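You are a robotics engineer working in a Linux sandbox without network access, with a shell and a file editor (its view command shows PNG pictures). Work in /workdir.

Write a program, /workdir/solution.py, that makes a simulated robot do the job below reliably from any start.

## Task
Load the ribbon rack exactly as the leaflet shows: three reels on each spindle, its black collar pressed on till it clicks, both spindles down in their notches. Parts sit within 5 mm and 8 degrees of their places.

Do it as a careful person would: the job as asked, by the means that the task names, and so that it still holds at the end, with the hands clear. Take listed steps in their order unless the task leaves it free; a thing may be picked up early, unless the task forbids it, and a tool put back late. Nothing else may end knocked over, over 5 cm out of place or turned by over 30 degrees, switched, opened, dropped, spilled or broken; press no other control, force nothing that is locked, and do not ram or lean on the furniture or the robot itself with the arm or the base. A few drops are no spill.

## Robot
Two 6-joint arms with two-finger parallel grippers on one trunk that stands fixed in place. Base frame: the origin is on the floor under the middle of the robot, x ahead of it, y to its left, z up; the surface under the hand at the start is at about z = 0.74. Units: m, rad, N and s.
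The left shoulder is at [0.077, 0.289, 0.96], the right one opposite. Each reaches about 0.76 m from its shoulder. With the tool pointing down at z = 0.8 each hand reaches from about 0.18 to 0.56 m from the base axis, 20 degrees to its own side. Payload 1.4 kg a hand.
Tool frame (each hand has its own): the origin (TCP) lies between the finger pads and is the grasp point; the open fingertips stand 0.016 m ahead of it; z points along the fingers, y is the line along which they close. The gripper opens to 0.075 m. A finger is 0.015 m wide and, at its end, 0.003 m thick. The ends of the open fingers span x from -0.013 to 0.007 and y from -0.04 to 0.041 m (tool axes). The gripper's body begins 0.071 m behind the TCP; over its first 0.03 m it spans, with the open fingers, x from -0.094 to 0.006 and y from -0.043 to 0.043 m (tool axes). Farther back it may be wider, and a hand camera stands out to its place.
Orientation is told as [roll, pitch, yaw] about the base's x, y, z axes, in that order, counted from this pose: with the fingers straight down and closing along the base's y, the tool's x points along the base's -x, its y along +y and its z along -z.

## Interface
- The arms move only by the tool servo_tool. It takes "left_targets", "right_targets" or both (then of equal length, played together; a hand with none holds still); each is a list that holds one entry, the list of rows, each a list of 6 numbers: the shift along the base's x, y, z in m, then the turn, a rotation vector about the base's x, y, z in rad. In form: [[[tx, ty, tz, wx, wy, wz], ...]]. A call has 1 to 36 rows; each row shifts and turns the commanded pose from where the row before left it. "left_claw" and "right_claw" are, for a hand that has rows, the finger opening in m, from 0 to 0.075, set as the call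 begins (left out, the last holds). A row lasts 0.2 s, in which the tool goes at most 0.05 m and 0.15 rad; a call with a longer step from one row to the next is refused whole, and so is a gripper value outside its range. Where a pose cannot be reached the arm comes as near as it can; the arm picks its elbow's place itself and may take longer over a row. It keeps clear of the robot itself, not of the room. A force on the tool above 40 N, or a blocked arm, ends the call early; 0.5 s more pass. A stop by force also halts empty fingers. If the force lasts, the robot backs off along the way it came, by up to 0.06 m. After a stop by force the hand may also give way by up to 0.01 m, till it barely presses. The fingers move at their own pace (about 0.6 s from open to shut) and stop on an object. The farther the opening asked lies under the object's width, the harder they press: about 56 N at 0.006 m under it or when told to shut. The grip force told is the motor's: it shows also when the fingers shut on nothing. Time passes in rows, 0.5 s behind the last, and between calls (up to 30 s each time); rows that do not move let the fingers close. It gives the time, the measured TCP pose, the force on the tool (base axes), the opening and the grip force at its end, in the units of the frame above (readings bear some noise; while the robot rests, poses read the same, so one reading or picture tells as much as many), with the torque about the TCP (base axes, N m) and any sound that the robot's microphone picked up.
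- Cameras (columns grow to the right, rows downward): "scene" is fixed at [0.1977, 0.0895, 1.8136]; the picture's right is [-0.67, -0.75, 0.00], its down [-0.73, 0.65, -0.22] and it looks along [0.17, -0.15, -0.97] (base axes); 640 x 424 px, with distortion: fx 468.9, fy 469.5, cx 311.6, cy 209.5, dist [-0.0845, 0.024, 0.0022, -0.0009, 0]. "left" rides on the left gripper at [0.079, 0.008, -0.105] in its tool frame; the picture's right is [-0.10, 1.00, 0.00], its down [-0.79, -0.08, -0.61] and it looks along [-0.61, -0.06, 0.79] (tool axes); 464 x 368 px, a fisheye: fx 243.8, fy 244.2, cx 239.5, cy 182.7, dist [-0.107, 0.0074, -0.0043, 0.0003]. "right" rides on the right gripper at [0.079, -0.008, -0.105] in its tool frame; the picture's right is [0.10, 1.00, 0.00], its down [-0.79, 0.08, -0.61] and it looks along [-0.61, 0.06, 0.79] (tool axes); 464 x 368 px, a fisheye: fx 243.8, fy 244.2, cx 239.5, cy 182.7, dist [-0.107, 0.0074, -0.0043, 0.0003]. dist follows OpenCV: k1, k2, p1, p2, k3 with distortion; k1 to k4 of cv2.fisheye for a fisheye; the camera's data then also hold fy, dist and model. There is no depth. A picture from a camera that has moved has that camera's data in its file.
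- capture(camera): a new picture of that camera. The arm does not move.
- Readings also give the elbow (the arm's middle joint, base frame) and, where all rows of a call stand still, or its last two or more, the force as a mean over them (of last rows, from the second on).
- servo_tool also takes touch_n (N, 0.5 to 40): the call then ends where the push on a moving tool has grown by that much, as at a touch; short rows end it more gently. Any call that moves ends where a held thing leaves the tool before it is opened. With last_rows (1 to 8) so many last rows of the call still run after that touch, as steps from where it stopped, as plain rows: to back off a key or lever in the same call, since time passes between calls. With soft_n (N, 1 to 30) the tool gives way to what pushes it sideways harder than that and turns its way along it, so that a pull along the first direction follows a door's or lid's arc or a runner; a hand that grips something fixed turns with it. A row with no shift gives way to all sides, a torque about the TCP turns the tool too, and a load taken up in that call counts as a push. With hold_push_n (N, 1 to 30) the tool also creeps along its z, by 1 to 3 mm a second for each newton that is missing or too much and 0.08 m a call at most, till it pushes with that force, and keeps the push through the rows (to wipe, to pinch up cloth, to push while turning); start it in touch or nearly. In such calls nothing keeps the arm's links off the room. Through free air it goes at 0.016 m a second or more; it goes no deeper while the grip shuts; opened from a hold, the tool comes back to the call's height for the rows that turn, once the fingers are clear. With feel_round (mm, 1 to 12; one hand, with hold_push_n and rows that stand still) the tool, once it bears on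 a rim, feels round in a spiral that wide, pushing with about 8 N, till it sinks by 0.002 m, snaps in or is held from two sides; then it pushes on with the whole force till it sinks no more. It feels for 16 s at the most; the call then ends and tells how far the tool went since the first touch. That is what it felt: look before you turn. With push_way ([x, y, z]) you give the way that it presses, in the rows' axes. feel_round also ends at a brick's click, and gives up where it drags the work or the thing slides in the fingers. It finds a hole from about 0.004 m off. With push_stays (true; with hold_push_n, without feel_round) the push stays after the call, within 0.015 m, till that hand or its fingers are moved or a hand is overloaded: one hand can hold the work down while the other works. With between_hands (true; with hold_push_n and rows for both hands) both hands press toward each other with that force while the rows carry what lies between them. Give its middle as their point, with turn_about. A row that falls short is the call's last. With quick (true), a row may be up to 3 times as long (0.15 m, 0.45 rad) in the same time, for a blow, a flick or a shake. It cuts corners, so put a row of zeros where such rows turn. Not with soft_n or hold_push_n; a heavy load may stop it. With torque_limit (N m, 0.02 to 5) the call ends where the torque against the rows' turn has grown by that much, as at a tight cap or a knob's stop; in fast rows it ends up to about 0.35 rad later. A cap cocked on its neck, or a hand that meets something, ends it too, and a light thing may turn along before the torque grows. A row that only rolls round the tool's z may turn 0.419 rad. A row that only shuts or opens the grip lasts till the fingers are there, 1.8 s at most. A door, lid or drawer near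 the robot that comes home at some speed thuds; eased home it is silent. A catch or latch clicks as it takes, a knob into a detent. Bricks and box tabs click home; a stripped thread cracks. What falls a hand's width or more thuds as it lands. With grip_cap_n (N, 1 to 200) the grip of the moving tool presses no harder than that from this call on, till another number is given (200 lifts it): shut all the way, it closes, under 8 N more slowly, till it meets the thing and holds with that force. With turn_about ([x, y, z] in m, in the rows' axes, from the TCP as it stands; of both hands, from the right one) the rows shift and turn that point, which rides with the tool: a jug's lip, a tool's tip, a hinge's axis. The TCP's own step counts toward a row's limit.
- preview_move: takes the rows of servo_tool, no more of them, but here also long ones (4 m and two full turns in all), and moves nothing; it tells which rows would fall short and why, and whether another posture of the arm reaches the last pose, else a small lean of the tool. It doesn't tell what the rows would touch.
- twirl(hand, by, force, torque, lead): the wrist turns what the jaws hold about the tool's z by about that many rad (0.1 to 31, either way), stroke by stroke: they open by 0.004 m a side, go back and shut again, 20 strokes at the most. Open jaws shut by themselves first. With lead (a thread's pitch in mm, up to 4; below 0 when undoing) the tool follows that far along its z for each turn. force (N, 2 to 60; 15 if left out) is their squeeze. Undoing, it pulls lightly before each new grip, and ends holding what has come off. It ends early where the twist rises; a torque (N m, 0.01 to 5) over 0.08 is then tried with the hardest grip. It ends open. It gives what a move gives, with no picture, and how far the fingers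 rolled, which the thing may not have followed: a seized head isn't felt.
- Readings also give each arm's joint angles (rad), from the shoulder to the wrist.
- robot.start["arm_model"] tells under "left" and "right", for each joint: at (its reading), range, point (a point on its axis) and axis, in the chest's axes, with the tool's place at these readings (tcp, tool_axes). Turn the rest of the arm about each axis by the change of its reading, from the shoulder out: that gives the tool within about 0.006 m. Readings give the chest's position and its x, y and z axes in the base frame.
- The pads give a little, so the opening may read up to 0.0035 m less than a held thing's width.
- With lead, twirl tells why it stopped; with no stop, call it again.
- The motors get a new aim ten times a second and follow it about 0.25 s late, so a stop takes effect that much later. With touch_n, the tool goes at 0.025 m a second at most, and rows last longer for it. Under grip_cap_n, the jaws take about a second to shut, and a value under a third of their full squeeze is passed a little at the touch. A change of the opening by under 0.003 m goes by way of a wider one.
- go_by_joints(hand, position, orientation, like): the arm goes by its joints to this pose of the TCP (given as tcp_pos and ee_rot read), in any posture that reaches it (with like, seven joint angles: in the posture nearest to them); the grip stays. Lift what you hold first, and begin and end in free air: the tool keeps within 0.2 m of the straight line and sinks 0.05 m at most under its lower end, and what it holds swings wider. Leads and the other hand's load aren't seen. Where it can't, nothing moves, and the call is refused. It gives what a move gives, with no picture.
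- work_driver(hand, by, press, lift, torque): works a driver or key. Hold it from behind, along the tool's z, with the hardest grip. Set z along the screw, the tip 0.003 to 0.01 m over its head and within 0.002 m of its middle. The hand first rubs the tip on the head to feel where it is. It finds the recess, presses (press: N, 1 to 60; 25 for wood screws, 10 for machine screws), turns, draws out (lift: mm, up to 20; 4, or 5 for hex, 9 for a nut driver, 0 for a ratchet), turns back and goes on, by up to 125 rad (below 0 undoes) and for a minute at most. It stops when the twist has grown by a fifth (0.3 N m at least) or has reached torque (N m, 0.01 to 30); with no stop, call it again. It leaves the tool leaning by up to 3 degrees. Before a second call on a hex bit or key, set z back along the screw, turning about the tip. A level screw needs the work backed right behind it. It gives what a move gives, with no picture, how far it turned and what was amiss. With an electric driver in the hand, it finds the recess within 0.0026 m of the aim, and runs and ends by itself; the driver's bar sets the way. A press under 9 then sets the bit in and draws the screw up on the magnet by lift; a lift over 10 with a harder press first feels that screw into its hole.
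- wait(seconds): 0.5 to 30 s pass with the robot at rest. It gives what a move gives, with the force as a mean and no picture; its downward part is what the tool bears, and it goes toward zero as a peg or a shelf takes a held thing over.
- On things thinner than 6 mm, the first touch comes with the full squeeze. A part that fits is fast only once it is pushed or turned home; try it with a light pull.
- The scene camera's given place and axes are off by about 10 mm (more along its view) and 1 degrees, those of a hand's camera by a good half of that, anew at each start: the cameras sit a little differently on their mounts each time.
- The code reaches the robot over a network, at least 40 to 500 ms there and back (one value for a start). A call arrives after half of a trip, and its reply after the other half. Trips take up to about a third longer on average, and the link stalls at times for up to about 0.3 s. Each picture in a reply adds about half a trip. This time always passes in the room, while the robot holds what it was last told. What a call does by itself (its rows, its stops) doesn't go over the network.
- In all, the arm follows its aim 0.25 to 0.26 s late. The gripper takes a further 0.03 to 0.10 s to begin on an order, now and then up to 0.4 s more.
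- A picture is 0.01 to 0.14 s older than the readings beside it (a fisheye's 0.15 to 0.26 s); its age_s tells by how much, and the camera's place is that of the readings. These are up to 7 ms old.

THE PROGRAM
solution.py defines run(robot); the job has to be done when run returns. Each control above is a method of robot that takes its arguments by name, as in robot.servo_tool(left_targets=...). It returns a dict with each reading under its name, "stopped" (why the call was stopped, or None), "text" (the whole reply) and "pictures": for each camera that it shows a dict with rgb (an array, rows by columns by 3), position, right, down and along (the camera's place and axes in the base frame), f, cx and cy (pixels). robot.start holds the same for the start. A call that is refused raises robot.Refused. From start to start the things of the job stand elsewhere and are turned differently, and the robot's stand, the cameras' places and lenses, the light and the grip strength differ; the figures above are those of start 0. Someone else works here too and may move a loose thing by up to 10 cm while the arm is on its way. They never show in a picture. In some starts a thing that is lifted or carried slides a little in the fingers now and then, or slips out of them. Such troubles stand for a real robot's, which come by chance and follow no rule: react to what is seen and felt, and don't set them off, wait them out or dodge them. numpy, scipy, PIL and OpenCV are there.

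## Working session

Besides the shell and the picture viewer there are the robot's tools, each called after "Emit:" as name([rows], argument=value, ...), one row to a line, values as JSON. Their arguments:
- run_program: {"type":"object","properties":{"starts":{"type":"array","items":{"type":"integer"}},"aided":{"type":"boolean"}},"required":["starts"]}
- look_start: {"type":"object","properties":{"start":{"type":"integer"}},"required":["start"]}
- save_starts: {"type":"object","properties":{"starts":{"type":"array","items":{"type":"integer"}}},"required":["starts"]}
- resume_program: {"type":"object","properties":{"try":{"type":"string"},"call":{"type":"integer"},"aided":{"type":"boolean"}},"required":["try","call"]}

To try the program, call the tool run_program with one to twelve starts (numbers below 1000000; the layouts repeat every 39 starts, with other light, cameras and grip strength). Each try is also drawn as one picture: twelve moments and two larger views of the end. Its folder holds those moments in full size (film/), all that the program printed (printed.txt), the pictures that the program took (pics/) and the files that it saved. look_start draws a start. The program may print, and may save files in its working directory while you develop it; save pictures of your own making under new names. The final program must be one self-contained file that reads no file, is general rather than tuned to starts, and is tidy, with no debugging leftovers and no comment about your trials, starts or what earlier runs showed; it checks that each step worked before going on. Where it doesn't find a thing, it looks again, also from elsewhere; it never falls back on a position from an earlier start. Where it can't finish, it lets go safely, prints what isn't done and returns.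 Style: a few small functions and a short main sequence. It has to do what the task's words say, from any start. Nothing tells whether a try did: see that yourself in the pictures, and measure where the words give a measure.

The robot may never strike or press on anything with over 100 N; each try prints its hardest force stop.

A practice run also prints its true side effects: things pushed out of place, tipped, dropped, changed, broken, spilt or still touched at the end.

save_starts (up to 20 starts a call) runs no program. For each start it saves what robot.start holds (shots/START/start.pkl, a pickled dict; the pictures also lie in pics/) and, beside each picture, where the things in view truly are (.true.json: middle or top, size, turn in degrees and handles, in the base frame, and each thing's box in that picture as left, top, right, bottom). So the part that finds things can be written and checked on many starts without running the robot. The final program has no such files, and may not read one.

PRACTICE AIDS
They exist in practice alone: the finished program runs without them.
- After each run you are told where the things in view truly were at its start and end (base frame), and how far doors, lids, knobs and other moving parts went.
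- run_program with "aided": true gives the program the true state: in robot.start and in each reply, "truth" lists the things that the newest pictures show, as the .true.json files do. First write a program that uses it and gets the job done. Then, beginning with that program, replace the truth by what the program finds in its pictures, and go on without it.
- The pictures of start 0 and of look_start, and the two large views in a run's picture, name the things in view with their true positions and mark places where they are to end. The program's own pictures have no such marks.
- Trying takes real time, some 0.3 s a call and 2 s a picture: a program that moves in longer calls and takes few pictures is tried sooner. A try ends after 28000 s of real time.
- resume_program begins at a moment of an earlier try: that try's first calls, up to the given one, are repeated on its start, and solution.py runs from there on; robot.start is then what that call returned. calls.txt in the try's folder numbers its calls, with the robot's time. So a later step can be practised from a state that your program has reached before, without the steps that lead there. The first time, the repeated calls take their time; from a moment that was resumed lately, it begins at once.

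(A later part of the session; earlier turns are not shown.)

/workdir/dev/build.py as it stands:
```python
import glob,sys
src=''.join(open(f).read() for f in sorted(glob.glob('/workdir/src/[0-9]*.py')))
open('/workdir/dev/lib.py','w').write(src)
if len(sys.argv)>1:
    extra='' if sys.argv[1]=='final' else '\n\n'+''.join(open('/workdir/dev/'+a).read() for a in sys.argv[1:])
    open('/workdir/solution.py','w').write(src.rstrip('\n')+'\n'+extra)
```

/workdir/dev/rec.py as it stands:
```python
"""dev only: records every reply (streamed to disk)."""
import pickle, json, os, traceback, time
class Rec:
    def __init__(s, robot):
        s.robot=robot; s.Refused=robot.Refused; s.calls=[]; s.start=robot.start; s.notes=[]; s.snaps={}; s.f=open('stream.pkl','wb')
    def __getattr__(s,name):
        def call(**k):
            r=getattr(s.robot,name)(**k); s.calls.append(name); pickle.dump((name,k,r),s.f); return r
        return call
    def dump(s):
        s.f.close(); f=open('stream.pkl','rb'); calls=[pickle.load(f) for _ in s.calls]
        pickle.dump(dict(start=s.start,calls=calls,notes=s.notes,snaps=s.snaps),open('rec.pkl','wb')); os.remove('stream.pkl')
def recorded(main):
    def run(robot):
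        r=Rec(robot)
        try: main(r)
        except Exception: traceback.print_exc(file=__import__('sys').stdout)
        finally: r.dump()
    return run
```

```bash
cd /workdir; wc -l src/*; ls runs | tail -20
```

```text
  125 src/01_geometry.py
  149 src/02_view.py
  136 src/03_board.py
   67 src/04_gripper.py
  107 src/05_parts.py
  135 src/06_find.py
  257 src/07_arm.py
  103 src/08_cell.py
  236 src/09_plan.py
  311 src/10_skills.py
 1626 total
025_start104
025_start105
025_start106
025_start131
025_start95
025_start97
025_start98
025_start99
026_start107
026_start108
026_start109
026_start110
026_start111
026_start112
026_start113
026_start114
026_start115
026_start116
026_start117
026_start118
```

```bash
cd /workdir; cat src/10_skills*
```

```text
# ---------------------------------------------------------------- handling parts

STEERING = np.array([0.7, 0.7, 1])               # the share of an error that one nudge takes out


def is_held(arm):
    return -0.4 < arm.sensor('opening') / style_of(arm.held).width - 1 < 0.3


def check_hold(arm):
    if not is_held(arm):
        raise Setback(f'the {arm.held.name} part is not in the fingers')


def aim_at(cell, move):
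    """Look at the part from close by. Gives the tool's pose for gripping it."""
    arm, part, expected = move.arm, move.part, move.part.middle(move.part.pose)
    cell.confirm([arm.look()], part)
    tool = part.pose @ move.grip
    if norm(part.middle(part.pose) - expected) > 0.007 or np.isinf(stance_costs(arm, part, tool, 0)):
        raise Setback(f'the {part.name} part lies otherwise than planned')
    return tool


def take(cell, move):
    """Grip the part and lift it clear."""
    arm, part, style = move.arm, move.part, style_of(move.part)
    cell.clicks = 0
    cell.use(arm)
    arm.travel(arm.solve(standoff(part.pose @ move.grip, 0.055)), style.opening)
    arm.glide(standoff(aim_at(cell, move), 0.025), pause=2)
    goal = aim_at(cell, move)[:3, 3]
    for _ in range(4):
        if norm(goal - arm.tool[:3, 3]) > 0.0018 and arm.lag[2] > -0.012:
            arm.nudge(goal - arm.tool[:3, 3])
    if norm(goal - arm.tool[:3, 3]) > 0.005:
        raise Setback(f'the hand does not get round the {part.name} part')
    arm.grip(0, style.force)
    arm.held, arm.hold, part.guesses = part, inverse(arm.tool) @ part.pose, [part.pose]
    arm.hold[1, 3] -= part.middle(arm.hold)[1]
    if abs(arm.sensor('opening') - style.width) > 0.004:
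        let_go(arm)
        raise Setback(f'the fingers have missed the {part.name} part')
    arm.glide(pose(style.rise * Z) @ arm.tool if style.rise else standoff(arm.tool, 0.045))
    check_hold(arm)


def measure_hold(cell, arm, view):
    """See how the part sits in the fingers, where it may have slid. Tells whether that worked."""
    def measure(hold, shift, tilt):
        with supposing(view, usable=view.with_fingers if part.footing or part.load else view.usable):
            return part.measure([view], solids, tool @ hold, (shift, 0.0007, shift), (0.015, tilt, 0.015), tool, (6, 3, 2, 2))

    part, tool, middle = arm.held, arm.tool, pose(arm.held.middle(arm.hold))
    solids = cell.solids(without=[part])
    frame, share = measure(arm.hold, 0.0015, 0.03)
    if share < (0.6 if part.kind == 'spindle' else 0.7):
        fits = [(share, frame, share)]
        for slide in mesh([-0.005, 0, 0.005], [0], [-0.005, 0, 0.005], [0], [-0.4, -0.15, 0, 0.15, 0.4], [0]):
            frame, share = measure(moved(middle, slide) @ inverse(middle) @ arm.hold, 0.004, 0.1)
            fits.append((share - 0.05 - 0.3 * angle(frame[:3, 2], fits[0][1][:3, 2]), frame, share))
        _, frame, share = max(fits, key=itemgetter(0))
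    if share > 0.4:
        part.pose, arm.hold = frame, inverse(tool) @ frame
    return share > 0.4


def sight(cell, arm, berth):
    """Look at the part in the hand and at its host. Gives the pose at rest to aim for."""
    part, host, view = arm.held, berth.host, arm.look()
    seen = measure_hold(cell, arm, view)
    tool = pose(berth.drop * Z) @ berth.rest @ inverse(arm.hold)
    if berth.rims and not (seen and np.isfinite(stance_costs(arm, part, tool, 0, host))):
        raise Setback(f'the {part.name} part sits askew in the fingers')
    if host:
        frame, share = host.measure([view], cell.solids(without=[host]), host.pose, 0.0007, 0.01, reaches=(4, 2))
        if share > 0.3:
            return pose((apply(frame, 0.11 * Z) - berth.rest[:3, 3]) * [1, 1, 0]) @ berth.rest
    return berth.rest


def way_to(arm, rest, height=0):
    """The shift that takes the part's foot, or if it lies its middle, to this height over its rest."""
    point = arm.held.height / 2 * Z * (1 - rest[2, 2])
    return apply(rest, point) + height * Z - apply(arm.tool @ arm.hold, point)


def sink(arm, rest, height):
    """Lower the part to this height in steps. Tells whether nothing held it up."""
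    for level in subdivided(np.array([-way_to(arm, rest)[2:], [height]]), 0.021)[1:, 0]:
        for _ in range(3):
            arm.nudge(way_to(arm, rest, level) * STEERING)
            check_hold(arm)
            if way_to(arm, rest, level)[2] > -0.004:
                break
            if arm.lag[2] < -0.009:
                return False
    return True


def pass_rim(arm, rest, rim):
    """Line the part up just over a height at which it may catch, and go on down. Tells whether it passed."""
    for _ in range(4):
        way = way_to(arm, rest, rim + 0.003) * STEERING
        if norm(way[:2]) > 0.0007:
            arm.nudge(way * [1, 1, way[2] < 0])
    way = way_to(arm, rest, rim - 0.01) * STEERING - max(arm.lag[2], 0) * Z
    arm.nudge(way * [1, 1, 0], way * [1, 1, 0.5], way)
    check_hold(arm)
    return way_to(arm, rest, rim)[2] > 0.0035


def lift(arm, height):
    """Raise the tool by about this much, whatever it bears on."""
    goal = arm.tool[2, 3] + height
    arm.nudge((height + 0.004 - min(arm.lag[2], 0)) * Z)
    arm.nudge(max(goal - arm.tool[2, 3], 0) * Z)


def lower(cell, arm, berth):
    """Bring the part down into the berth. Where it catches: lift it, look again and try a little aside."""
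    for peck in range(15):
        aside = pose(turn=2.4 * peck * Z)[:3, 0] * 0.0004 * peck ** 0.5
        rest = pose(aside) @ sight(cell, arm, berth)
        height = -way_to(arm, rest)[2]
        if peck == 0:
            arm.glide(pose((height - 0.01) * Z) @ rest @ inverse(arm.hold))
        elif angle(arm.held.pose[:3, 2], rest[:3, 2]) > 2.5 * DEG:
            arm.glide(pose(height * Z) @ rest @ inverse(arm.hold))
        rims = [rim for rim in berth.rims if rim < height]
        if all(sink(arm, rest, rim + 0.004) and pass_rim(arm, rest, rim) for rim in rims) and sink(arm, rest, berth.drop):
            return
        if not berth.rims:
            break
        lift(arm, 0.012)
    raise Setback(f'the {arm.held.name} part does not go down')


def press_home(cell, arm, berth):
    """Bear down on the collar, harder and harder, till it clicks."""
    for force in (6, 4, 4, 4, 4):
        if not cell.clicks:
            arm.bear_down(force)
    if not cell.clicks and way_to(arm, berth.rest)[2] < -0.001:
        raise Setback('the collar does not click')
    cell.clicks = 1


def hover(arm, berth):
    """Carry the part in the hand over the berth. Gives the berth, turned as suits the arm."""
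    costs = leaving_costs(arm, arm.held, YAWS @ inverse(arm.hold), berth)
    if not np.isfinite(costs.min()):
        raise Setback(f'the {arm.held.name} part cannot be left there as it is held')
    berth = berth._replace(rest=berth.rest @ YAWS[costs.argmin()])
    arm.held.guesses.insert(0, berth.rest)
    arm.travel(arm.solve(pose(hover_height(berth) * Z) @ berth.rest @ inverse(arm.hold)))
    check_hold(arm)
    return berth


def put(cell, arm, berth):
    """Carry the part in the hand to the berth, leave it there and see how it lies."""
    part, berth = arm.held, hover(arm, berth)
    lower(cell, arm, berth)
    if berth.host and part.kind == 'collar':
        press_home(cell, arm, berth)
    let_go(arm)
    part.pose = berth.rest
    views = [arm.look()]
    found, share = locate(views, part, berth.rest, cell.solids(without=[part]))
    if share < 0.42 or not lies_in(part, found, berth):
        views += cell.inspect(part.middle(berth.rest) * [1, 1, 0])
    cell.confirm(views, part)


def lies_in(part, frame, berth):
    off = part.middle(inverse(berth.rest) @ frame) - part.height / 2 * Z
    return max(norm(off[:2]), abs(off[2])) < 0.005 and angle(frame[:3, 2], berth.rest[:3, 2]) < 6 * DEG


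def let_go(arm):
    """Take the load off the hand, open it and draw it back."""
    opening, arm.held = style_of(arm.held).opening, None
    arm.glide(arm.tool)
    arm.grip(opening)
    arm.glide(standoff(arm.tool, 0.055), pause=1)


def set_aside(cell, arm):
    """Put the part in the hand down where there is room, letting go as low as the hand gets."""
    measure_hold(cell, arm, arm.look())
    spots = list(free_spots(cell, arm.held, in_hand=True))
    for drop in (0, 0.005, 0.012, 0.025):
        for spot in (spot._replace(drop=drop) for spot in spots):
            if np.isfinite(leaving_costs(arm, arm.held, YAWS @ inverse(arm.hold), spot)).any():
                return put(cell, arm, spot)
    raise Setback(f'there is no place for the {arm.held.name} part')


def tow(cell, arm, berth):
    """Hook a part by its bore with the pin of the spindle in the hand, and draw it near."""
    berth, part = hover(arm, berth), berth.towed
    for height in (0.02, 0.008):
        view = arm.look()
        measure_hold(cell, arm, view)
        frame, share = part.measure([view], cell.solids(without=[part]), part.pose, 0.006, 0.04)
        if share < 0.3:
            part.pose, part.guesses = None, [part.pose]
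            raise Setback(f'the {part.name} part is not where it was')
        hook = pose(apply(frame, part.height * Z) - 0.003 * unit(berth.pull) - berth.rest[:3, 3]) @ berth.rest
        sink(arm, hook, height)
    for shift in [np.zeros(3)] * 2 + list(subdivided(np.array([np.zeros(3), berth.pull]), 0.015)):
        arm.nudge(way_to(arm, pose(shift) @ hook, -0.005) * STEERING)
    lift(arm, 0.04)
    part.pose = resting(part.pose[:3, 3] + berth.pull, part.footing)
    set_aside(cell, arm)
    cell.confirm(cell.inspect(part.pose[:3, 3]) or [view], part)


def recover(cell):
    """After a setback: lift the hand clear, and set aside what it still holds."""
    arm = cell.busy
    arm.mishaps.append(arm.goal)
    part = arm.held
    if part and not is_held(arm):
        part.pose = part = arm.held = None
    if part and part.kind == 'collar' and cell.clicks:
        return let_go(arm)
    rise = 0.15 - part.balls(arm.tool @ arm.hold)[:, 2].min() if part else 0.09 - arm.tool[2, 3]
    if rise > 0:
        lift(arm, rise)
    if part:
        set_aside(cell, arm)


def is_home(cell, part, berth):
    """Whether the part lies in the berth; a collar also has to have clicked."""
    return lies_in(part, part.pose, berth) and (part.kind != 'collar' or cell.clicks > 0)


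def persist(cell, parts, choose_move):
    """Make the moves that are called for till there are none, getting over setbacks on the way."""
    troubled = False
    for _ in range(14):
        try:
            if troubled:
                recover(cell)
            troubled = False
            for part in parts:
                if part.pose is None:
                    cell.seek(part)
            move = choose_move()
            if move is None:
                return
            take(cell, move)
            (tow if move.berth.towed else put)(cell, move.arm, move.berth)
        except (Setback, cell.robot.Refused) as trouble:
            print(f'Setback: {trouble}.')
            troubled = True
    raise Setback('too many setbacks')


def bring(cell, part, berth):
    persist(cell, [*cell.loose, part], lambda: None if is_home(cell, part, berth) else next_move(cell, part, berth))


# ---------------------------------------------------------------- the job

def nearest(cell, name, socket):
    return min((part for part in cell.loose if part.name == name), key=lambda part: norm(part.pose[:3, 3] - socket))


def fill_and_lay(cell, names, notch):
    """Stand a spindle in a socket, thread its reels, press its collar on and lay it in the rack."""
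    socket = min(SOCKETS, key=lambda socket: socket_cost(cell, socket, notch))
    persist(cell, cell.loose, lambda: towing_move(cell) or clearing_move(cell, socket, notch))
    spindle = nearest(cell, 'spindle', socket)
    bring(cell, spindle, socket_berth(socket))
    cell.loose.remove(spindle)
    cell.spindles.append(spindle)
    for name in names:
        part = nearest(cell, name, socket)
        bring(cell, part, spindle_berth(socket, spindle, part))
        cell.loose.remove(part)
        spindle.load.append(part)
    bring(cell, spindle, notch_berth(notch))


def withdraw(cell):
    """Empty the hands, on the mat if they hold something, and take them away."""
    for _ in range(3):
        try:
            if cell.busy:
                recover(cell)
            return cell.use(None)
        except (Setback, cell.robot.Refused) as trouble:
            print(f'Setback: {trouble}.')


def run(robot):
    cell, undone = Cell(robot), ['front', 'back']
    try:
        cell.survey()
        for names, notch in zip(RECIPE, NOTCHES):
            fill_and_lay(cell, names, notch)
            undone.pop(0)
    except (Setback, robot.Refused) as trouble:
        print(f'Giving up: {trouble}. Spindles not done: {undone}.')
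    withdraw(cell)
```

```bash
cd /workdir; cp -r src bak/src_9; python3 dev/build.py log.py; cat src/09_plan*; cat src/08_cell*
```

```text
# ---------------------------------------------------------------- planning moves

# How a kind of part is gripped: the point between the pads that meets its axis, the heights
# on that axis (best first), the hand's leans from it, the opening before and on it, the force,
# and how far it has to be lifted straight up.
Style = namedtuple('Style', 'pad heights leans opening width force rise')
STYLES = {'reel': Style((-0.001, 0, 0.015), (0.005, 0.009, 0.013), range(-40, 51, 5), WIDE_OPEN, 0.052, 45, 0),
          'collar': Style((-0.001, 0, 0.015), (0.0045, 0.007), range(-60, 61, 5), 0.05, 0.0305, 200, 0),
          'spindle': Style((-0.001, 0, 0.01), (0.07, 0.048, 0.008), range(-130, 131, 5), 0.04, 0.009, 35, 0.04),
          'loaded': Style((-0.006, 0, 0.002), (0.064, 0.074), range(-120, 121, 5), 0.068, 0.051, 45, 0.04)}
# Where a part is to go: its pose at rest, and heights over that: where the hand lets go,
# and where the part may catch on its way down. Then the spindle that it goes on; or, for a
# spindle that serves as a hook, the part that it is to tow and the shift that this needs.
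Berth = namedtuple('Berth', 'rest drop rims host towed pull', defaults=(0, (), None, None, None))
Move = namedtuple('Move', 'cost arm part grip berth')
PIN_FLOOR, SHOULDER, TIP = 0.0015, 0.0986, 0.1285                # heights of a spindle in a socket
THREADING_LEANS = range(-10, 21, 5)              # at which the camera sees a bore well
REACH = 0.67                                     # from a shoulder, to grip what lies on the table
AWKWARD, HOPELESS = 3, 30                        # costs: worth a detour, and beyond any move


def style_of(part):
    return STYLES['loaded' if part.load else part.kind]


def socket_berth(socket):
    return Berth(pose(socket + PIN_FLOOR * Z), rims=(SOCKET_TOP - PIN_FLOOR,))


def spindle_berth(socket, spindle, part):
    """The place of the next part on a spindle that stands in the socket."""
    seat = PIN_FLOOR + spindle.seat(len(spindle.load))
    if part.kind == 'collar':
        return Berth(pose(socket + seat * Z), 0.007, (TIP - seat,), spindle)
    return Berth(pose(socket + seat * Z), max(0.052 - seat, 0.002), (TIP - seat, SHOULDER - seat), spindle)


def notch_berth(notch):
    """The place in the rack, allowing for how far a spindle slides out of its reels when lifted."""
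    return Berth(pose(notch + 0.0625 * Y, np.pi / 2 * X), rims=(0.029, 0.017))


def hook_berth(cell, part):
    """If the part is out of reach: the place of a spindle, aslant with its pin over the part's bore."""
    place = part.pose[:3, 3] * [1, 1, 0]
    inward = min((arm.shoulder - place for arm in cell.arms), key=norm)
    if norm(inward) < REACH:
        return None
    pulls = ring(36)[:, None] * np.arange(0.01, 0.125, 0.01)[:, None]
    room = np.minimum.accumulate(distances(place + pulls + 0.01 * Z, cell.solids(without=[part])), 1)
    costs = norm(inward - pulls) + 4 * np.maximum(part.footing + 0.015 - room, 0) + 0.3 * norm(pulls)
    rest = pose(apply(part.pose, (part.height + 0.006) * Z), np.cross(Z, unit(inward)) * 35 * DEG)
    return Berth(rest, towed=part, pull=pulls.reshape(-1, 3)[costs.argmin()])


def hover_height(berth):
    return max(berth.rims, default=0.01) + 0.025


def standoff(tools, distance):
    """Poses up and back from these, from which an open hand comes in."""
    return pose(distance * unit(Z - tools[..., :3, 2])) @ tools


def stance_costs(arm, part, tools, rise, host=None):
    """How awkward each of these poses of the tool is, to take or leave the part at."""
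    shape, tools = tools.shape[:-2], tools.reshape(-1, 4, 4)
    costs, style = np.full(len(tools), np.inf), style_of(part)
    good = np.flatnonzero((tools[:, 2, 2] < -0.3) & (leeway(joint_angles(arm.side, arm.cell.board @ tools)) > 0))
    if len(good):
        tools = tools[good]
        joints = arm.solve(np.array([tools, standoff(tools, 0.025), standoff(tools, 0.055), pose(rise * Z) @ tools]))
        slack = leeway(joints).min(0)
        below = GROUND + (host.solids(host.pose) if host else [])
        around = arm.cell.solids(without=[part, host])
        gap = np.r_[arm.gaps(np.vstack(joints[:3]), around, style.opening),
                    arm.gaps(np.vstack(joints[::3]), around, style.width)].reshape(5, -1).min(0)
        floor = arm.gaps(joints[0], below, style.opening)
        spare = np.min([slack / 0.1, gap / 0.004, (floor + 0.001) / 0.002], 0)
        costs[good] = np.where(spare > 0.25, 6 * (spare < 1), np.inf) + arm.unease(joints[1]) \
            + 4 * np.maximum(1 - gap / 0.02, 0) ** 2 + 2 * np.maximum(1 - slack / 0.35, 0) ** 2 \
            + 0.15 * abs(joints[0, :, 5]) + 0.5 * (1 + tools[:, 2, 2])
    return costs.reshape(shape)


def leaving_costs(arm, part, grips, berth):
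    """The same for leaving the part in the berth, with these poses of the tool in its frame."""
    tools = pose(berth.drop * Z) @ berth.rest @ grips
    return stance_costs(arm, part, tools, hover_height(berth) - berth.drop, berth.host)


def grip_choices(part, berth, stride=2):
    """Poses of the tool in the part's frame, in rows that differ in yaw only; and each row's cost."""
    style = style_of(part)
    choices = mesh(style.heights, np.array(THREADING_LEANS if berth.host else style.leans)[::stride] * DEG)
    grips = pose(choices[:, :1] * Z, -choices[:, 1:] * Y) @ DOWN @ pose(-np.array(style.pad))
    balls = gripper_balls(style.width + 0.008)
    clear = (distances(apply(grips, balls[:, :3]), part.solids(np.eye(4))) - balls[:, 3]).min(1) > 0.002
    costs = np.minimum((15 if berth.host else 2) * (choices[:, 1] - 10 * DEG) ** 2, 1) + 2 * (choices[:, 1] > 35 * DEG) * len(berth.rims)
    costs = 0.5 * (choices[:, :1] == style.heights).argmax(1) + costs * (not part.load)
    return YAWS[::stride] @ grips[clear, None], costs[clear]


def plan(cell, part, berth, stride=2):
    """The best way for one hand to take the part to the berth; sought more finely if it is awkward."""
    best, others = Move(np.inf, None, part, None, berth), cell.solids([part, berth.host], fixed=False)
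    if distances(part.balls(berth.rest)[:, :3], others).min() < 0.002:
        return best
    grips, costs = grip_choices(part, berth, stride)
    for arm in cell.arms:
        taking = stance_costs(arm, part, part.pose @ grips, style_of(part).rise)
        rows = np.flatnonzero(np.isfinite(taking).any(1))
        if len(rows):
            totals = taking[rows].min(1) + leaving_costs(arm, part, grips[rows], berth).min(1) + costs[rows]
            if totals.min() < best.cost:
                row = rows[totals.argmin()]
                best = Move(totals.min(), arm, part, grips[row, taking[row].argmin()], berth)
    return plan(cell, part, berth, 1) if stride > 1 and AWKWARD < best.cost else best


def ways_to_lie(part, in_hand):
    """Poses in which the part can be let go of on the mat, about the origin; at a pinch, as it is."""
    as_it_is = pose(-part.middle(part.pose) * [1, 1, 0] - part.balls(part.pose)[:, 2].min() * Z) @ part.pose
    if part.kind == 'spindle':
        return [*YAWS[::6] @ pose(-part.height / 2 * X) @ part.on_its_side()] + [as_it_is] * in_hand
    return [np.eye(4)] + [as_it_is] * bool(angle(part.pose[:3, 2], Z) > 0.15)


def free_spots(cell, part, in_hand=False):
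    """Berths to set the part aside in, the best first: free sockets, or roomy places on the mat.

    Of these, those that both hands reach come first, then some near the part.
    """
    solids, size = cell.solids(without=[part]), max(0.04, 0.4 * part.height)
    if part.kind == 'spindle':
        yield from (socket_berth(socket) for socket in SOCKETS if distances(socket + 0.06 * Z, solids) > 0.02)
    places = mesh(np.linspace(-1, 1, 16) * (MAT[0] - 0.75 * size), np.linspace(-1, 1, 41) * (MAT[1] - size), [0])
    room = np.min([distances(places + height * Z, solids) for height in (0.008, 0.07)], 0)
    room = np.minimum(room, np.min([norm(places - socket) for socket in SOCKETS], 0) - 0.045)
    shared = np.max([norm(places - arm.shoulder) for arm in cell.arms], 0)
    penalty = np.where(room < size, np.inf, 4 * np.maximum(1.5 * size - room, 0))
    for costs in [shared] * 6 + [norm(places - 0.7 * part.pose[:3, 3])] * 3:
        if np.isfinite(penalty).any():
            place = places[(costs + penalty).argmin()]
            penalty[norm(places - place) < 0.07] = np.inf
            yield from (Berth(pose(place) @ way) for way in ways_to_lie(part, in_hand))


@contextmanager
def supposing(thing, **facts):
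    """Think of a thing as being otherwise for a while."""
    true = {name: getattr(thing, name) for name in facts}
    vars(thing).update(facts)
    yield
    vars(thing).update(true)


def detour(cell, other, cost_after, least):
    """The move that sets a part aside, if that and the cost after it stay under the least so far."""
    best = None
    for spot in free_spots(cell, other):
        first = plan(cell, other, spot)
        if first.cost + 1.5 < least:
            with supposing(other, pose=spot.rest):
                total = first.cost + 1.5 + cost_after()
            if total < least:
                best, least = first._replace(cost=total), total
        if best and least < AWKWARD + 1.5:
            break
    return best


def next_move(cell, part, berth):
    """The move to the berth, or a better one before it: of the part, or of what is in its way."""
    def cost():
        return min(plan(cell, part, berth).cost, HOPELESS + 20 * norm(part.pose[:3, 3] - berth.rest[:3, 3]))

    best, ends = plan(cell, part, berth), np.array([part.middle(part.pose), berth.rest[:3, 3]])
    if best.cost > AWKWARD:
        best = detour(cell, part, cost, min(best.cost, HOPELESS + 20 * norm(ends[1] - ends[0]))) or best
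    for other in cell.loose:
        if best.cost > AWKWARD + 1.5 and other is not part and other.pose is not None \
                and norm(ends - other.middle(other.pose)).min() < 0.08 + 1.5 * other.height:
            with supposing(other, pose=None):
                helps = plan(cell, part, berth).cost + 1.5 < best.cost
            best = helps and detour(cell, other, lambda: plan(cell, part, berth).cost, best.cost) or best
    if not np.isfinite(best.cost):
        part.pose, part.guesses = None, [part.pose]
        raise Setback(f'no hand gets the {part.name} part to its place')
    return best


def full_spindle(berth):
    """A spindle as it will be in the berth when it is filled."""
    spindle = Part('spindle')
    spindle.pose, spindle.load = berth.rest, [Part(name) for name in RECIPE[0]]
    return spindle


def socket_cost(cell, socket, notch):
    """How awkward it is to fill a spindle in this socket and lay it in the notch."""
    spindle, reel = full_spindle(socket_berth(socket)), Part('red')
    with supposing(cell, loose=[]):
        laying = min(plan(cell, spindle, notch_berth(notch)).cost, 3 * AWKWARD)
        spindle.load = []
        berth = spindle_berth(socket, spindle, reel)
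        grips, costs = grip_choices(reel, berth)
        return laying + 4 * min((leaving_costs(arm, reel, grips, berth).min(1) + costs).min() for arm in cell.arms)


def towing_move(cell):
    """A move toward hooking a part that is out of reach, or None if there is no such part."""
    spindles = [part for part in cell.loose if part.kind == 'spindle']
    for part in cell.loose:
        berth = part not in spindles and hook_berth(cell, part)
        if berth:
            return next_move(cell, min(spindles, key=lambda spindle: plan(cell, spindle, berth).cost), berth)
    return None


def clearing_move(cell, socket, notch):
    """A move that sets aside a part which a full spindle in the socket or notch would hem in, or None."""
    standing, lying = full_spindle(socket_berth(socket)), full_spindle(notch_berth(notch))
    for part in cell.loose:
        def cost_later():
            with supposing(cell, spindles=cell.spindles + [standing] + [lying] * (len(cell.spindles) == 0)):
                return plan(cell, part, Berth(pose(socket + TIP * Z), host=standing)).cost

        place = part.pose[:3, 3]
        if part.kind != 'spindle' and (norm(place - socket) < 0.12 or abs(place[1]) < 0.09):
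            cost = cost_later()
            move = cost > AWKWARD and detour(cell, part, cost_later, cost)
            if move:
                return move
    return None

# ---------------------------------------------------------------- the table as a whole

RECIPE = ('red', 'white', 'green', 'collar'), ('blue', 'yellow', 'pink', 'collar')   # front, back
OUTLOOKS = np.array([(x, side * y, 0) for side in (1, -1)
                     for x, y in ((-0.09, 0.29), (0.13, 0.29), (0.13, 0.09), (-0.09, 0.09))])
YAWS = pose(turn=np.arange(0, 360, 7.5)[:, None] * DEG * Z)


class Cell:
    """The robot and what it knows of the table."""

    def __init__(self, robot):
        self.robot, self.state, self.clicks = robot, robot.start, 0
        pictures = robot.start['pictures']
        self.board = find_board([View(picture) for picture in pictures.values()])
        self.furniture = RACK + placed(inverse(self.board) @ pose(-0.018 * X), BODY[:1])
        self.loose = [Part(name) for names in RECIPE for name in ('spindle', *names)]
        self.spindles = []                       # those in a socket or in the rack
        self.arms, self.busy = [Arm(self, 'left'), Arm(self, 'right')], None
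        views = [arm.interpret(pictures[arm.name]) for arm in self.arms]
        overview = View(pictures['scene'])
        overview.pose = inverse(self.board) @ overview.pose
        if localise(overview, []):
            views.append(overview)
        self.furniture += leaflet_solid(find_leaflet(views), 0.006)

    def solids(self, without=(), fixed=True):
        parts = [part for part in self.loose + self.spindles if part.pose is not None and part not in without]
        return self.furniture * fixed + [solid for part in parts for solid in part.solids(part.pose)]

    def use(self, arm):
        """Make room for this arm: the other one goes to rest."""
        for other in self.arms:
            if other is not arm and abs(other.joints - other.rest).max() > 0.15:
                self.busy = other
                other.travel(other.rest)
        self.busy = arm

    def inspect(self, place):
        """Views of this place from above: one, or none if no hand gets there."""
        leans = mesh(np.array([-15, 0, 15, 30, 45]) * DEG)
        sights = pose(turn=-leans * Y) @ DOWN @ pose(-0.2 / np.cos(leans) * Z)
        tools = (pose(place) @ YAWS[::2, None] @ sights).reshape(-1, 4, 4)
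        for arm in sorted(self.arms, key=lambda arm: norm(arm.shoulder - place)):
            joints = arm.solve(tools)
            clear = (leeway(joints) > 0.15) & (arm.gaps(joints, self.solids(), WIDE_OPEN, 0.04) > 0.03)
            costs = abs(joints[:, 5]) + 0.5 * abs(joints[:, 4] - np.pi / 2) + 3 * tools[:, 2, 2] + 0.3 * arm.unease(joints)
            if clear.any():
                try:
                    self.use(arm)
                    arm.travel(joints[clear][costs[clear].argmin()], WIDE_OPEN)
                    return [arm.look()]
                except Setback:
                    arm.mishaps.append(arm.goal)
        return []

    def survey(self):
        """Look the whole table over and note where the loose parts are."""
        views = [view for place in OUTLOOKS for view in self.inspect(place)]
        for part in sorted(self.loose, key=lambda part: ('reel', 'spindle', 'collar').index(part.kind)):
            part.pose = find_part(views, part, self.solids())
            if part.pose is None:
                part.guesses = list(pose(likely_places(views, part, self.solids(), 1)))

    def recognise(self, views, part):
        """The part's pose in these views: where it is expected, or else anywhere."""
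        solids = self.solids(without=[part])
        found = best_match(views, part, np.array(part.guesses)[:, None], solids) if part.guesses else None
        return find_part(views, part, solids) if found is None else found

    def seek(self, part):
        """Look for a part that has gone astray, from one place after another."""
        last = [part.middle(guess) * [1, 1, 0] for guess in part.guesses[:1]]
        around = mesh([-0.13, 0.02, 0.19], np.linspace(-0.38, 0.38, 5), [0]) + np.random.uniform(-0.03, 0.03, 3) * [1, 1, 0]
        views = []
        for place in last + sorted(around, key=lambda place: norm(place - (last or OUTLOOKS)[0])):
            views += self.inspect(place)
            part.pose = self.recognise(views[-3:], part) if views else None
            if part.pose is not None:
                return
        raise Setback(f'the {part.name} part is nowhere to be seen')

    def confirm(self, views, part):
        """Measure the part anew in close views, and note what else has moved in them."""
        expected = part.pose
        part.pose, share = locate(views, part, expected, self.solids(without=[part]))
        if share < 0.42:
            part.guesses.insert(0, expected)
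            part.pose = self.recognise(views, part)
            raise Setback(f'the {part.name} part is not where it was')
        for other in self.loose:
            if other is not part and other.pose is not None and self.has_moved(views[0], other):
                raise Setback(f'the {other.name} part has moved')

    def has_moved(self, view, part):
        """Whether a part near by is gone from its place in the view. If so, it is to be sought."""
        solids = self.solids(without=[part])
        if norm(part.middle(part.pose) - view.eye) < 0.2 and view.sees(part.balls(part.pose)[:, :3], solids).mean() > 0.6 \
                and presence([view], part, part.pose[None])[0] < 0.05 \
                and part.measure([view], solids, part.pose, 0.004, 0.05)[1] < 0.25:
            part.pose, part.guesses = None, [part.pose]
        return part.pose is None
```

Emit:
run_program(starts=[96,135], aided=true)

```text
start 96: the program ran to its end; ended at 793 s after 505 calls; force stops 0; side effects: none; picture: runs/027_start96/film.png
truly, at the start (base frame, m): wooden spindle middle [0.322, 0.134, 0.813], turned 146.0 degrees; red ribbon reel middle [0.738, -0.035, 0.76], turned 114.0 degrees; white ribbon reel middle [0.462, 0.201, 0.76], turned -67.0 degrees; green ribbon reel middle [0.25, 0.168, 0.76], turned -42.0 degrees; wooden spindle middle [0.496, -0.172, 0.804], turned 135.0 degrees; blue ribbon reel middle [0.679, -0.151, 0.76], turned -163.0 degrees; yellow ribbon reel middle [0.327, 0.047, 0.76], turned -26.0 degrees; pink ribbon reel middle [0.793, -0.146, 0.758], turned -146.0 degrees; black collar middle [0.537, -0.049, 0.755], turned 47.0 degrees; black collar middle [0.606, -0.252, 0.755], turned 46.0 degrees; ribbon rack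 middle [0.513, 0.067, 0.796], turned -45.0 degrees; ribbon project board middle [0.499, 0.053, 0.754], turned -45.0 degrees; ribbon leaflet middle [0.651, 0.34, 0.873], turned -57.0 degrees
truly, at the end (base frame, m): wooden spindle middle [0.484, 0.039, 0.805], turned 45.0 degrees; red ribbon reel middle [0.468, 0.055, 0.804], turned 45.0 degrees; white ribbon reel middle [0.484, 0.039, 0.804], turned -135.0 degrees; green ribbon reel middle [0.5, 0.022, 0.804], turned 45.0 degrees; wooden spindle middle [0.542, 0.095, 0.831], turned -135.0 degrees; blue ribbon reel middle [0.526, 0.111, 0.83], turned 45.0 degrees; yellow ribbon reel middle [0.542, 0.095, 0.83], turned 45.0 degrees; pink ribbon reel middle [0.558, 0.079, 0.83], turned -135.0 degrees; black collar middle [0.513, 0.01, 0.805], turned 45.0 degrees; black collar middle [0.57, 0.067, 0.831], turned 45.0 degrees; ribbon leaflet middle [0.651, 0.34, 0.873], turned -57.0 degrees

start 135: the program ran to its end; ended at 559 s after 246 calls; force stops 0; side effects: none; picture: runs/027_start135/film.png
truly, at the start (base frame, m): wooden spindle middle [0.322, 0.134, 0.813], turned 146.0 degrees; red ribbon reel middle [0.738, -0.035, 0.76], turned 114.0 degrees; white ribbon reel middle [0.462, 0.201, 0.76], turned -67.0 degrees; green ribbon reel middle [0.25, 0.168, 0.76], turned -42.0 degrees; wooden spindle middle [0.496, -0.172, 0.804], turned 135.0 degrees; blue ribbon reel middle [0.679, -0.151, 0.76], turned -163.0 degrees; yellow ribbon reel middle [0.327, 0.047, 0.76], turned -26.0 degrees; pink ribbon reel middle [0.793, -0.146, 0.758], turned -146.0 degrees; black collar middle [0.537, -0.049, 0.755], turned 47.0 degrees; black collar middle [0.606, -0.252, 0.755],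 turned 46.0 degrees; ribbon rack middle [0.513, 0.067, 0.796], turned -45.0 degrees; ribbon project board middle [0.499, 0.053, 0.754], turned -45.0 degrees; ribbon leaflet middle [0.651, 0.34, 0.873], turned -57.0 degrees
truly, at the end (base frame, m): wooden spindle middle [0.594, -0.043, 0.814], turned 106.0 degrees; red ribbon reel middle [0.63, -0.082, 0.76], turned 116.0 degrees; white ribbon reel middle [0.462, 0.201, 0.76], turned -67.0 degrees; green ribbon reel middle [0.25, 0.168, 0.76], turned -42.0 degrees; wooden spindle middle [0.404, 0.149, 0.814], turned -179.0 degrees; blue ribbon reel middle [0.679, -0.151, 0.76], turned -163.0 degrees; yellow ribbon reel middle [0.327, 0.047, 0.76], turned -26.0 degrees; pink ribbon reel middle [0.737, -0.227, 0.767], turned 105.0 degrees; black collar middle [0.537, -0.049, 0.755], turned 47.0 degrees; black collar middle [0.606, -0.252, 0.755], turned 45.0 degrees; ribbon rack middle [0.513, 0.067, 0.796], turned -45.0 degrees; ribbon project board middle [0.498, 0.053, 0.754], turned -45.0 degrees; ribbon leaflet middle [0.651, 0.34, 0.873], turned -57.0 degrees
```

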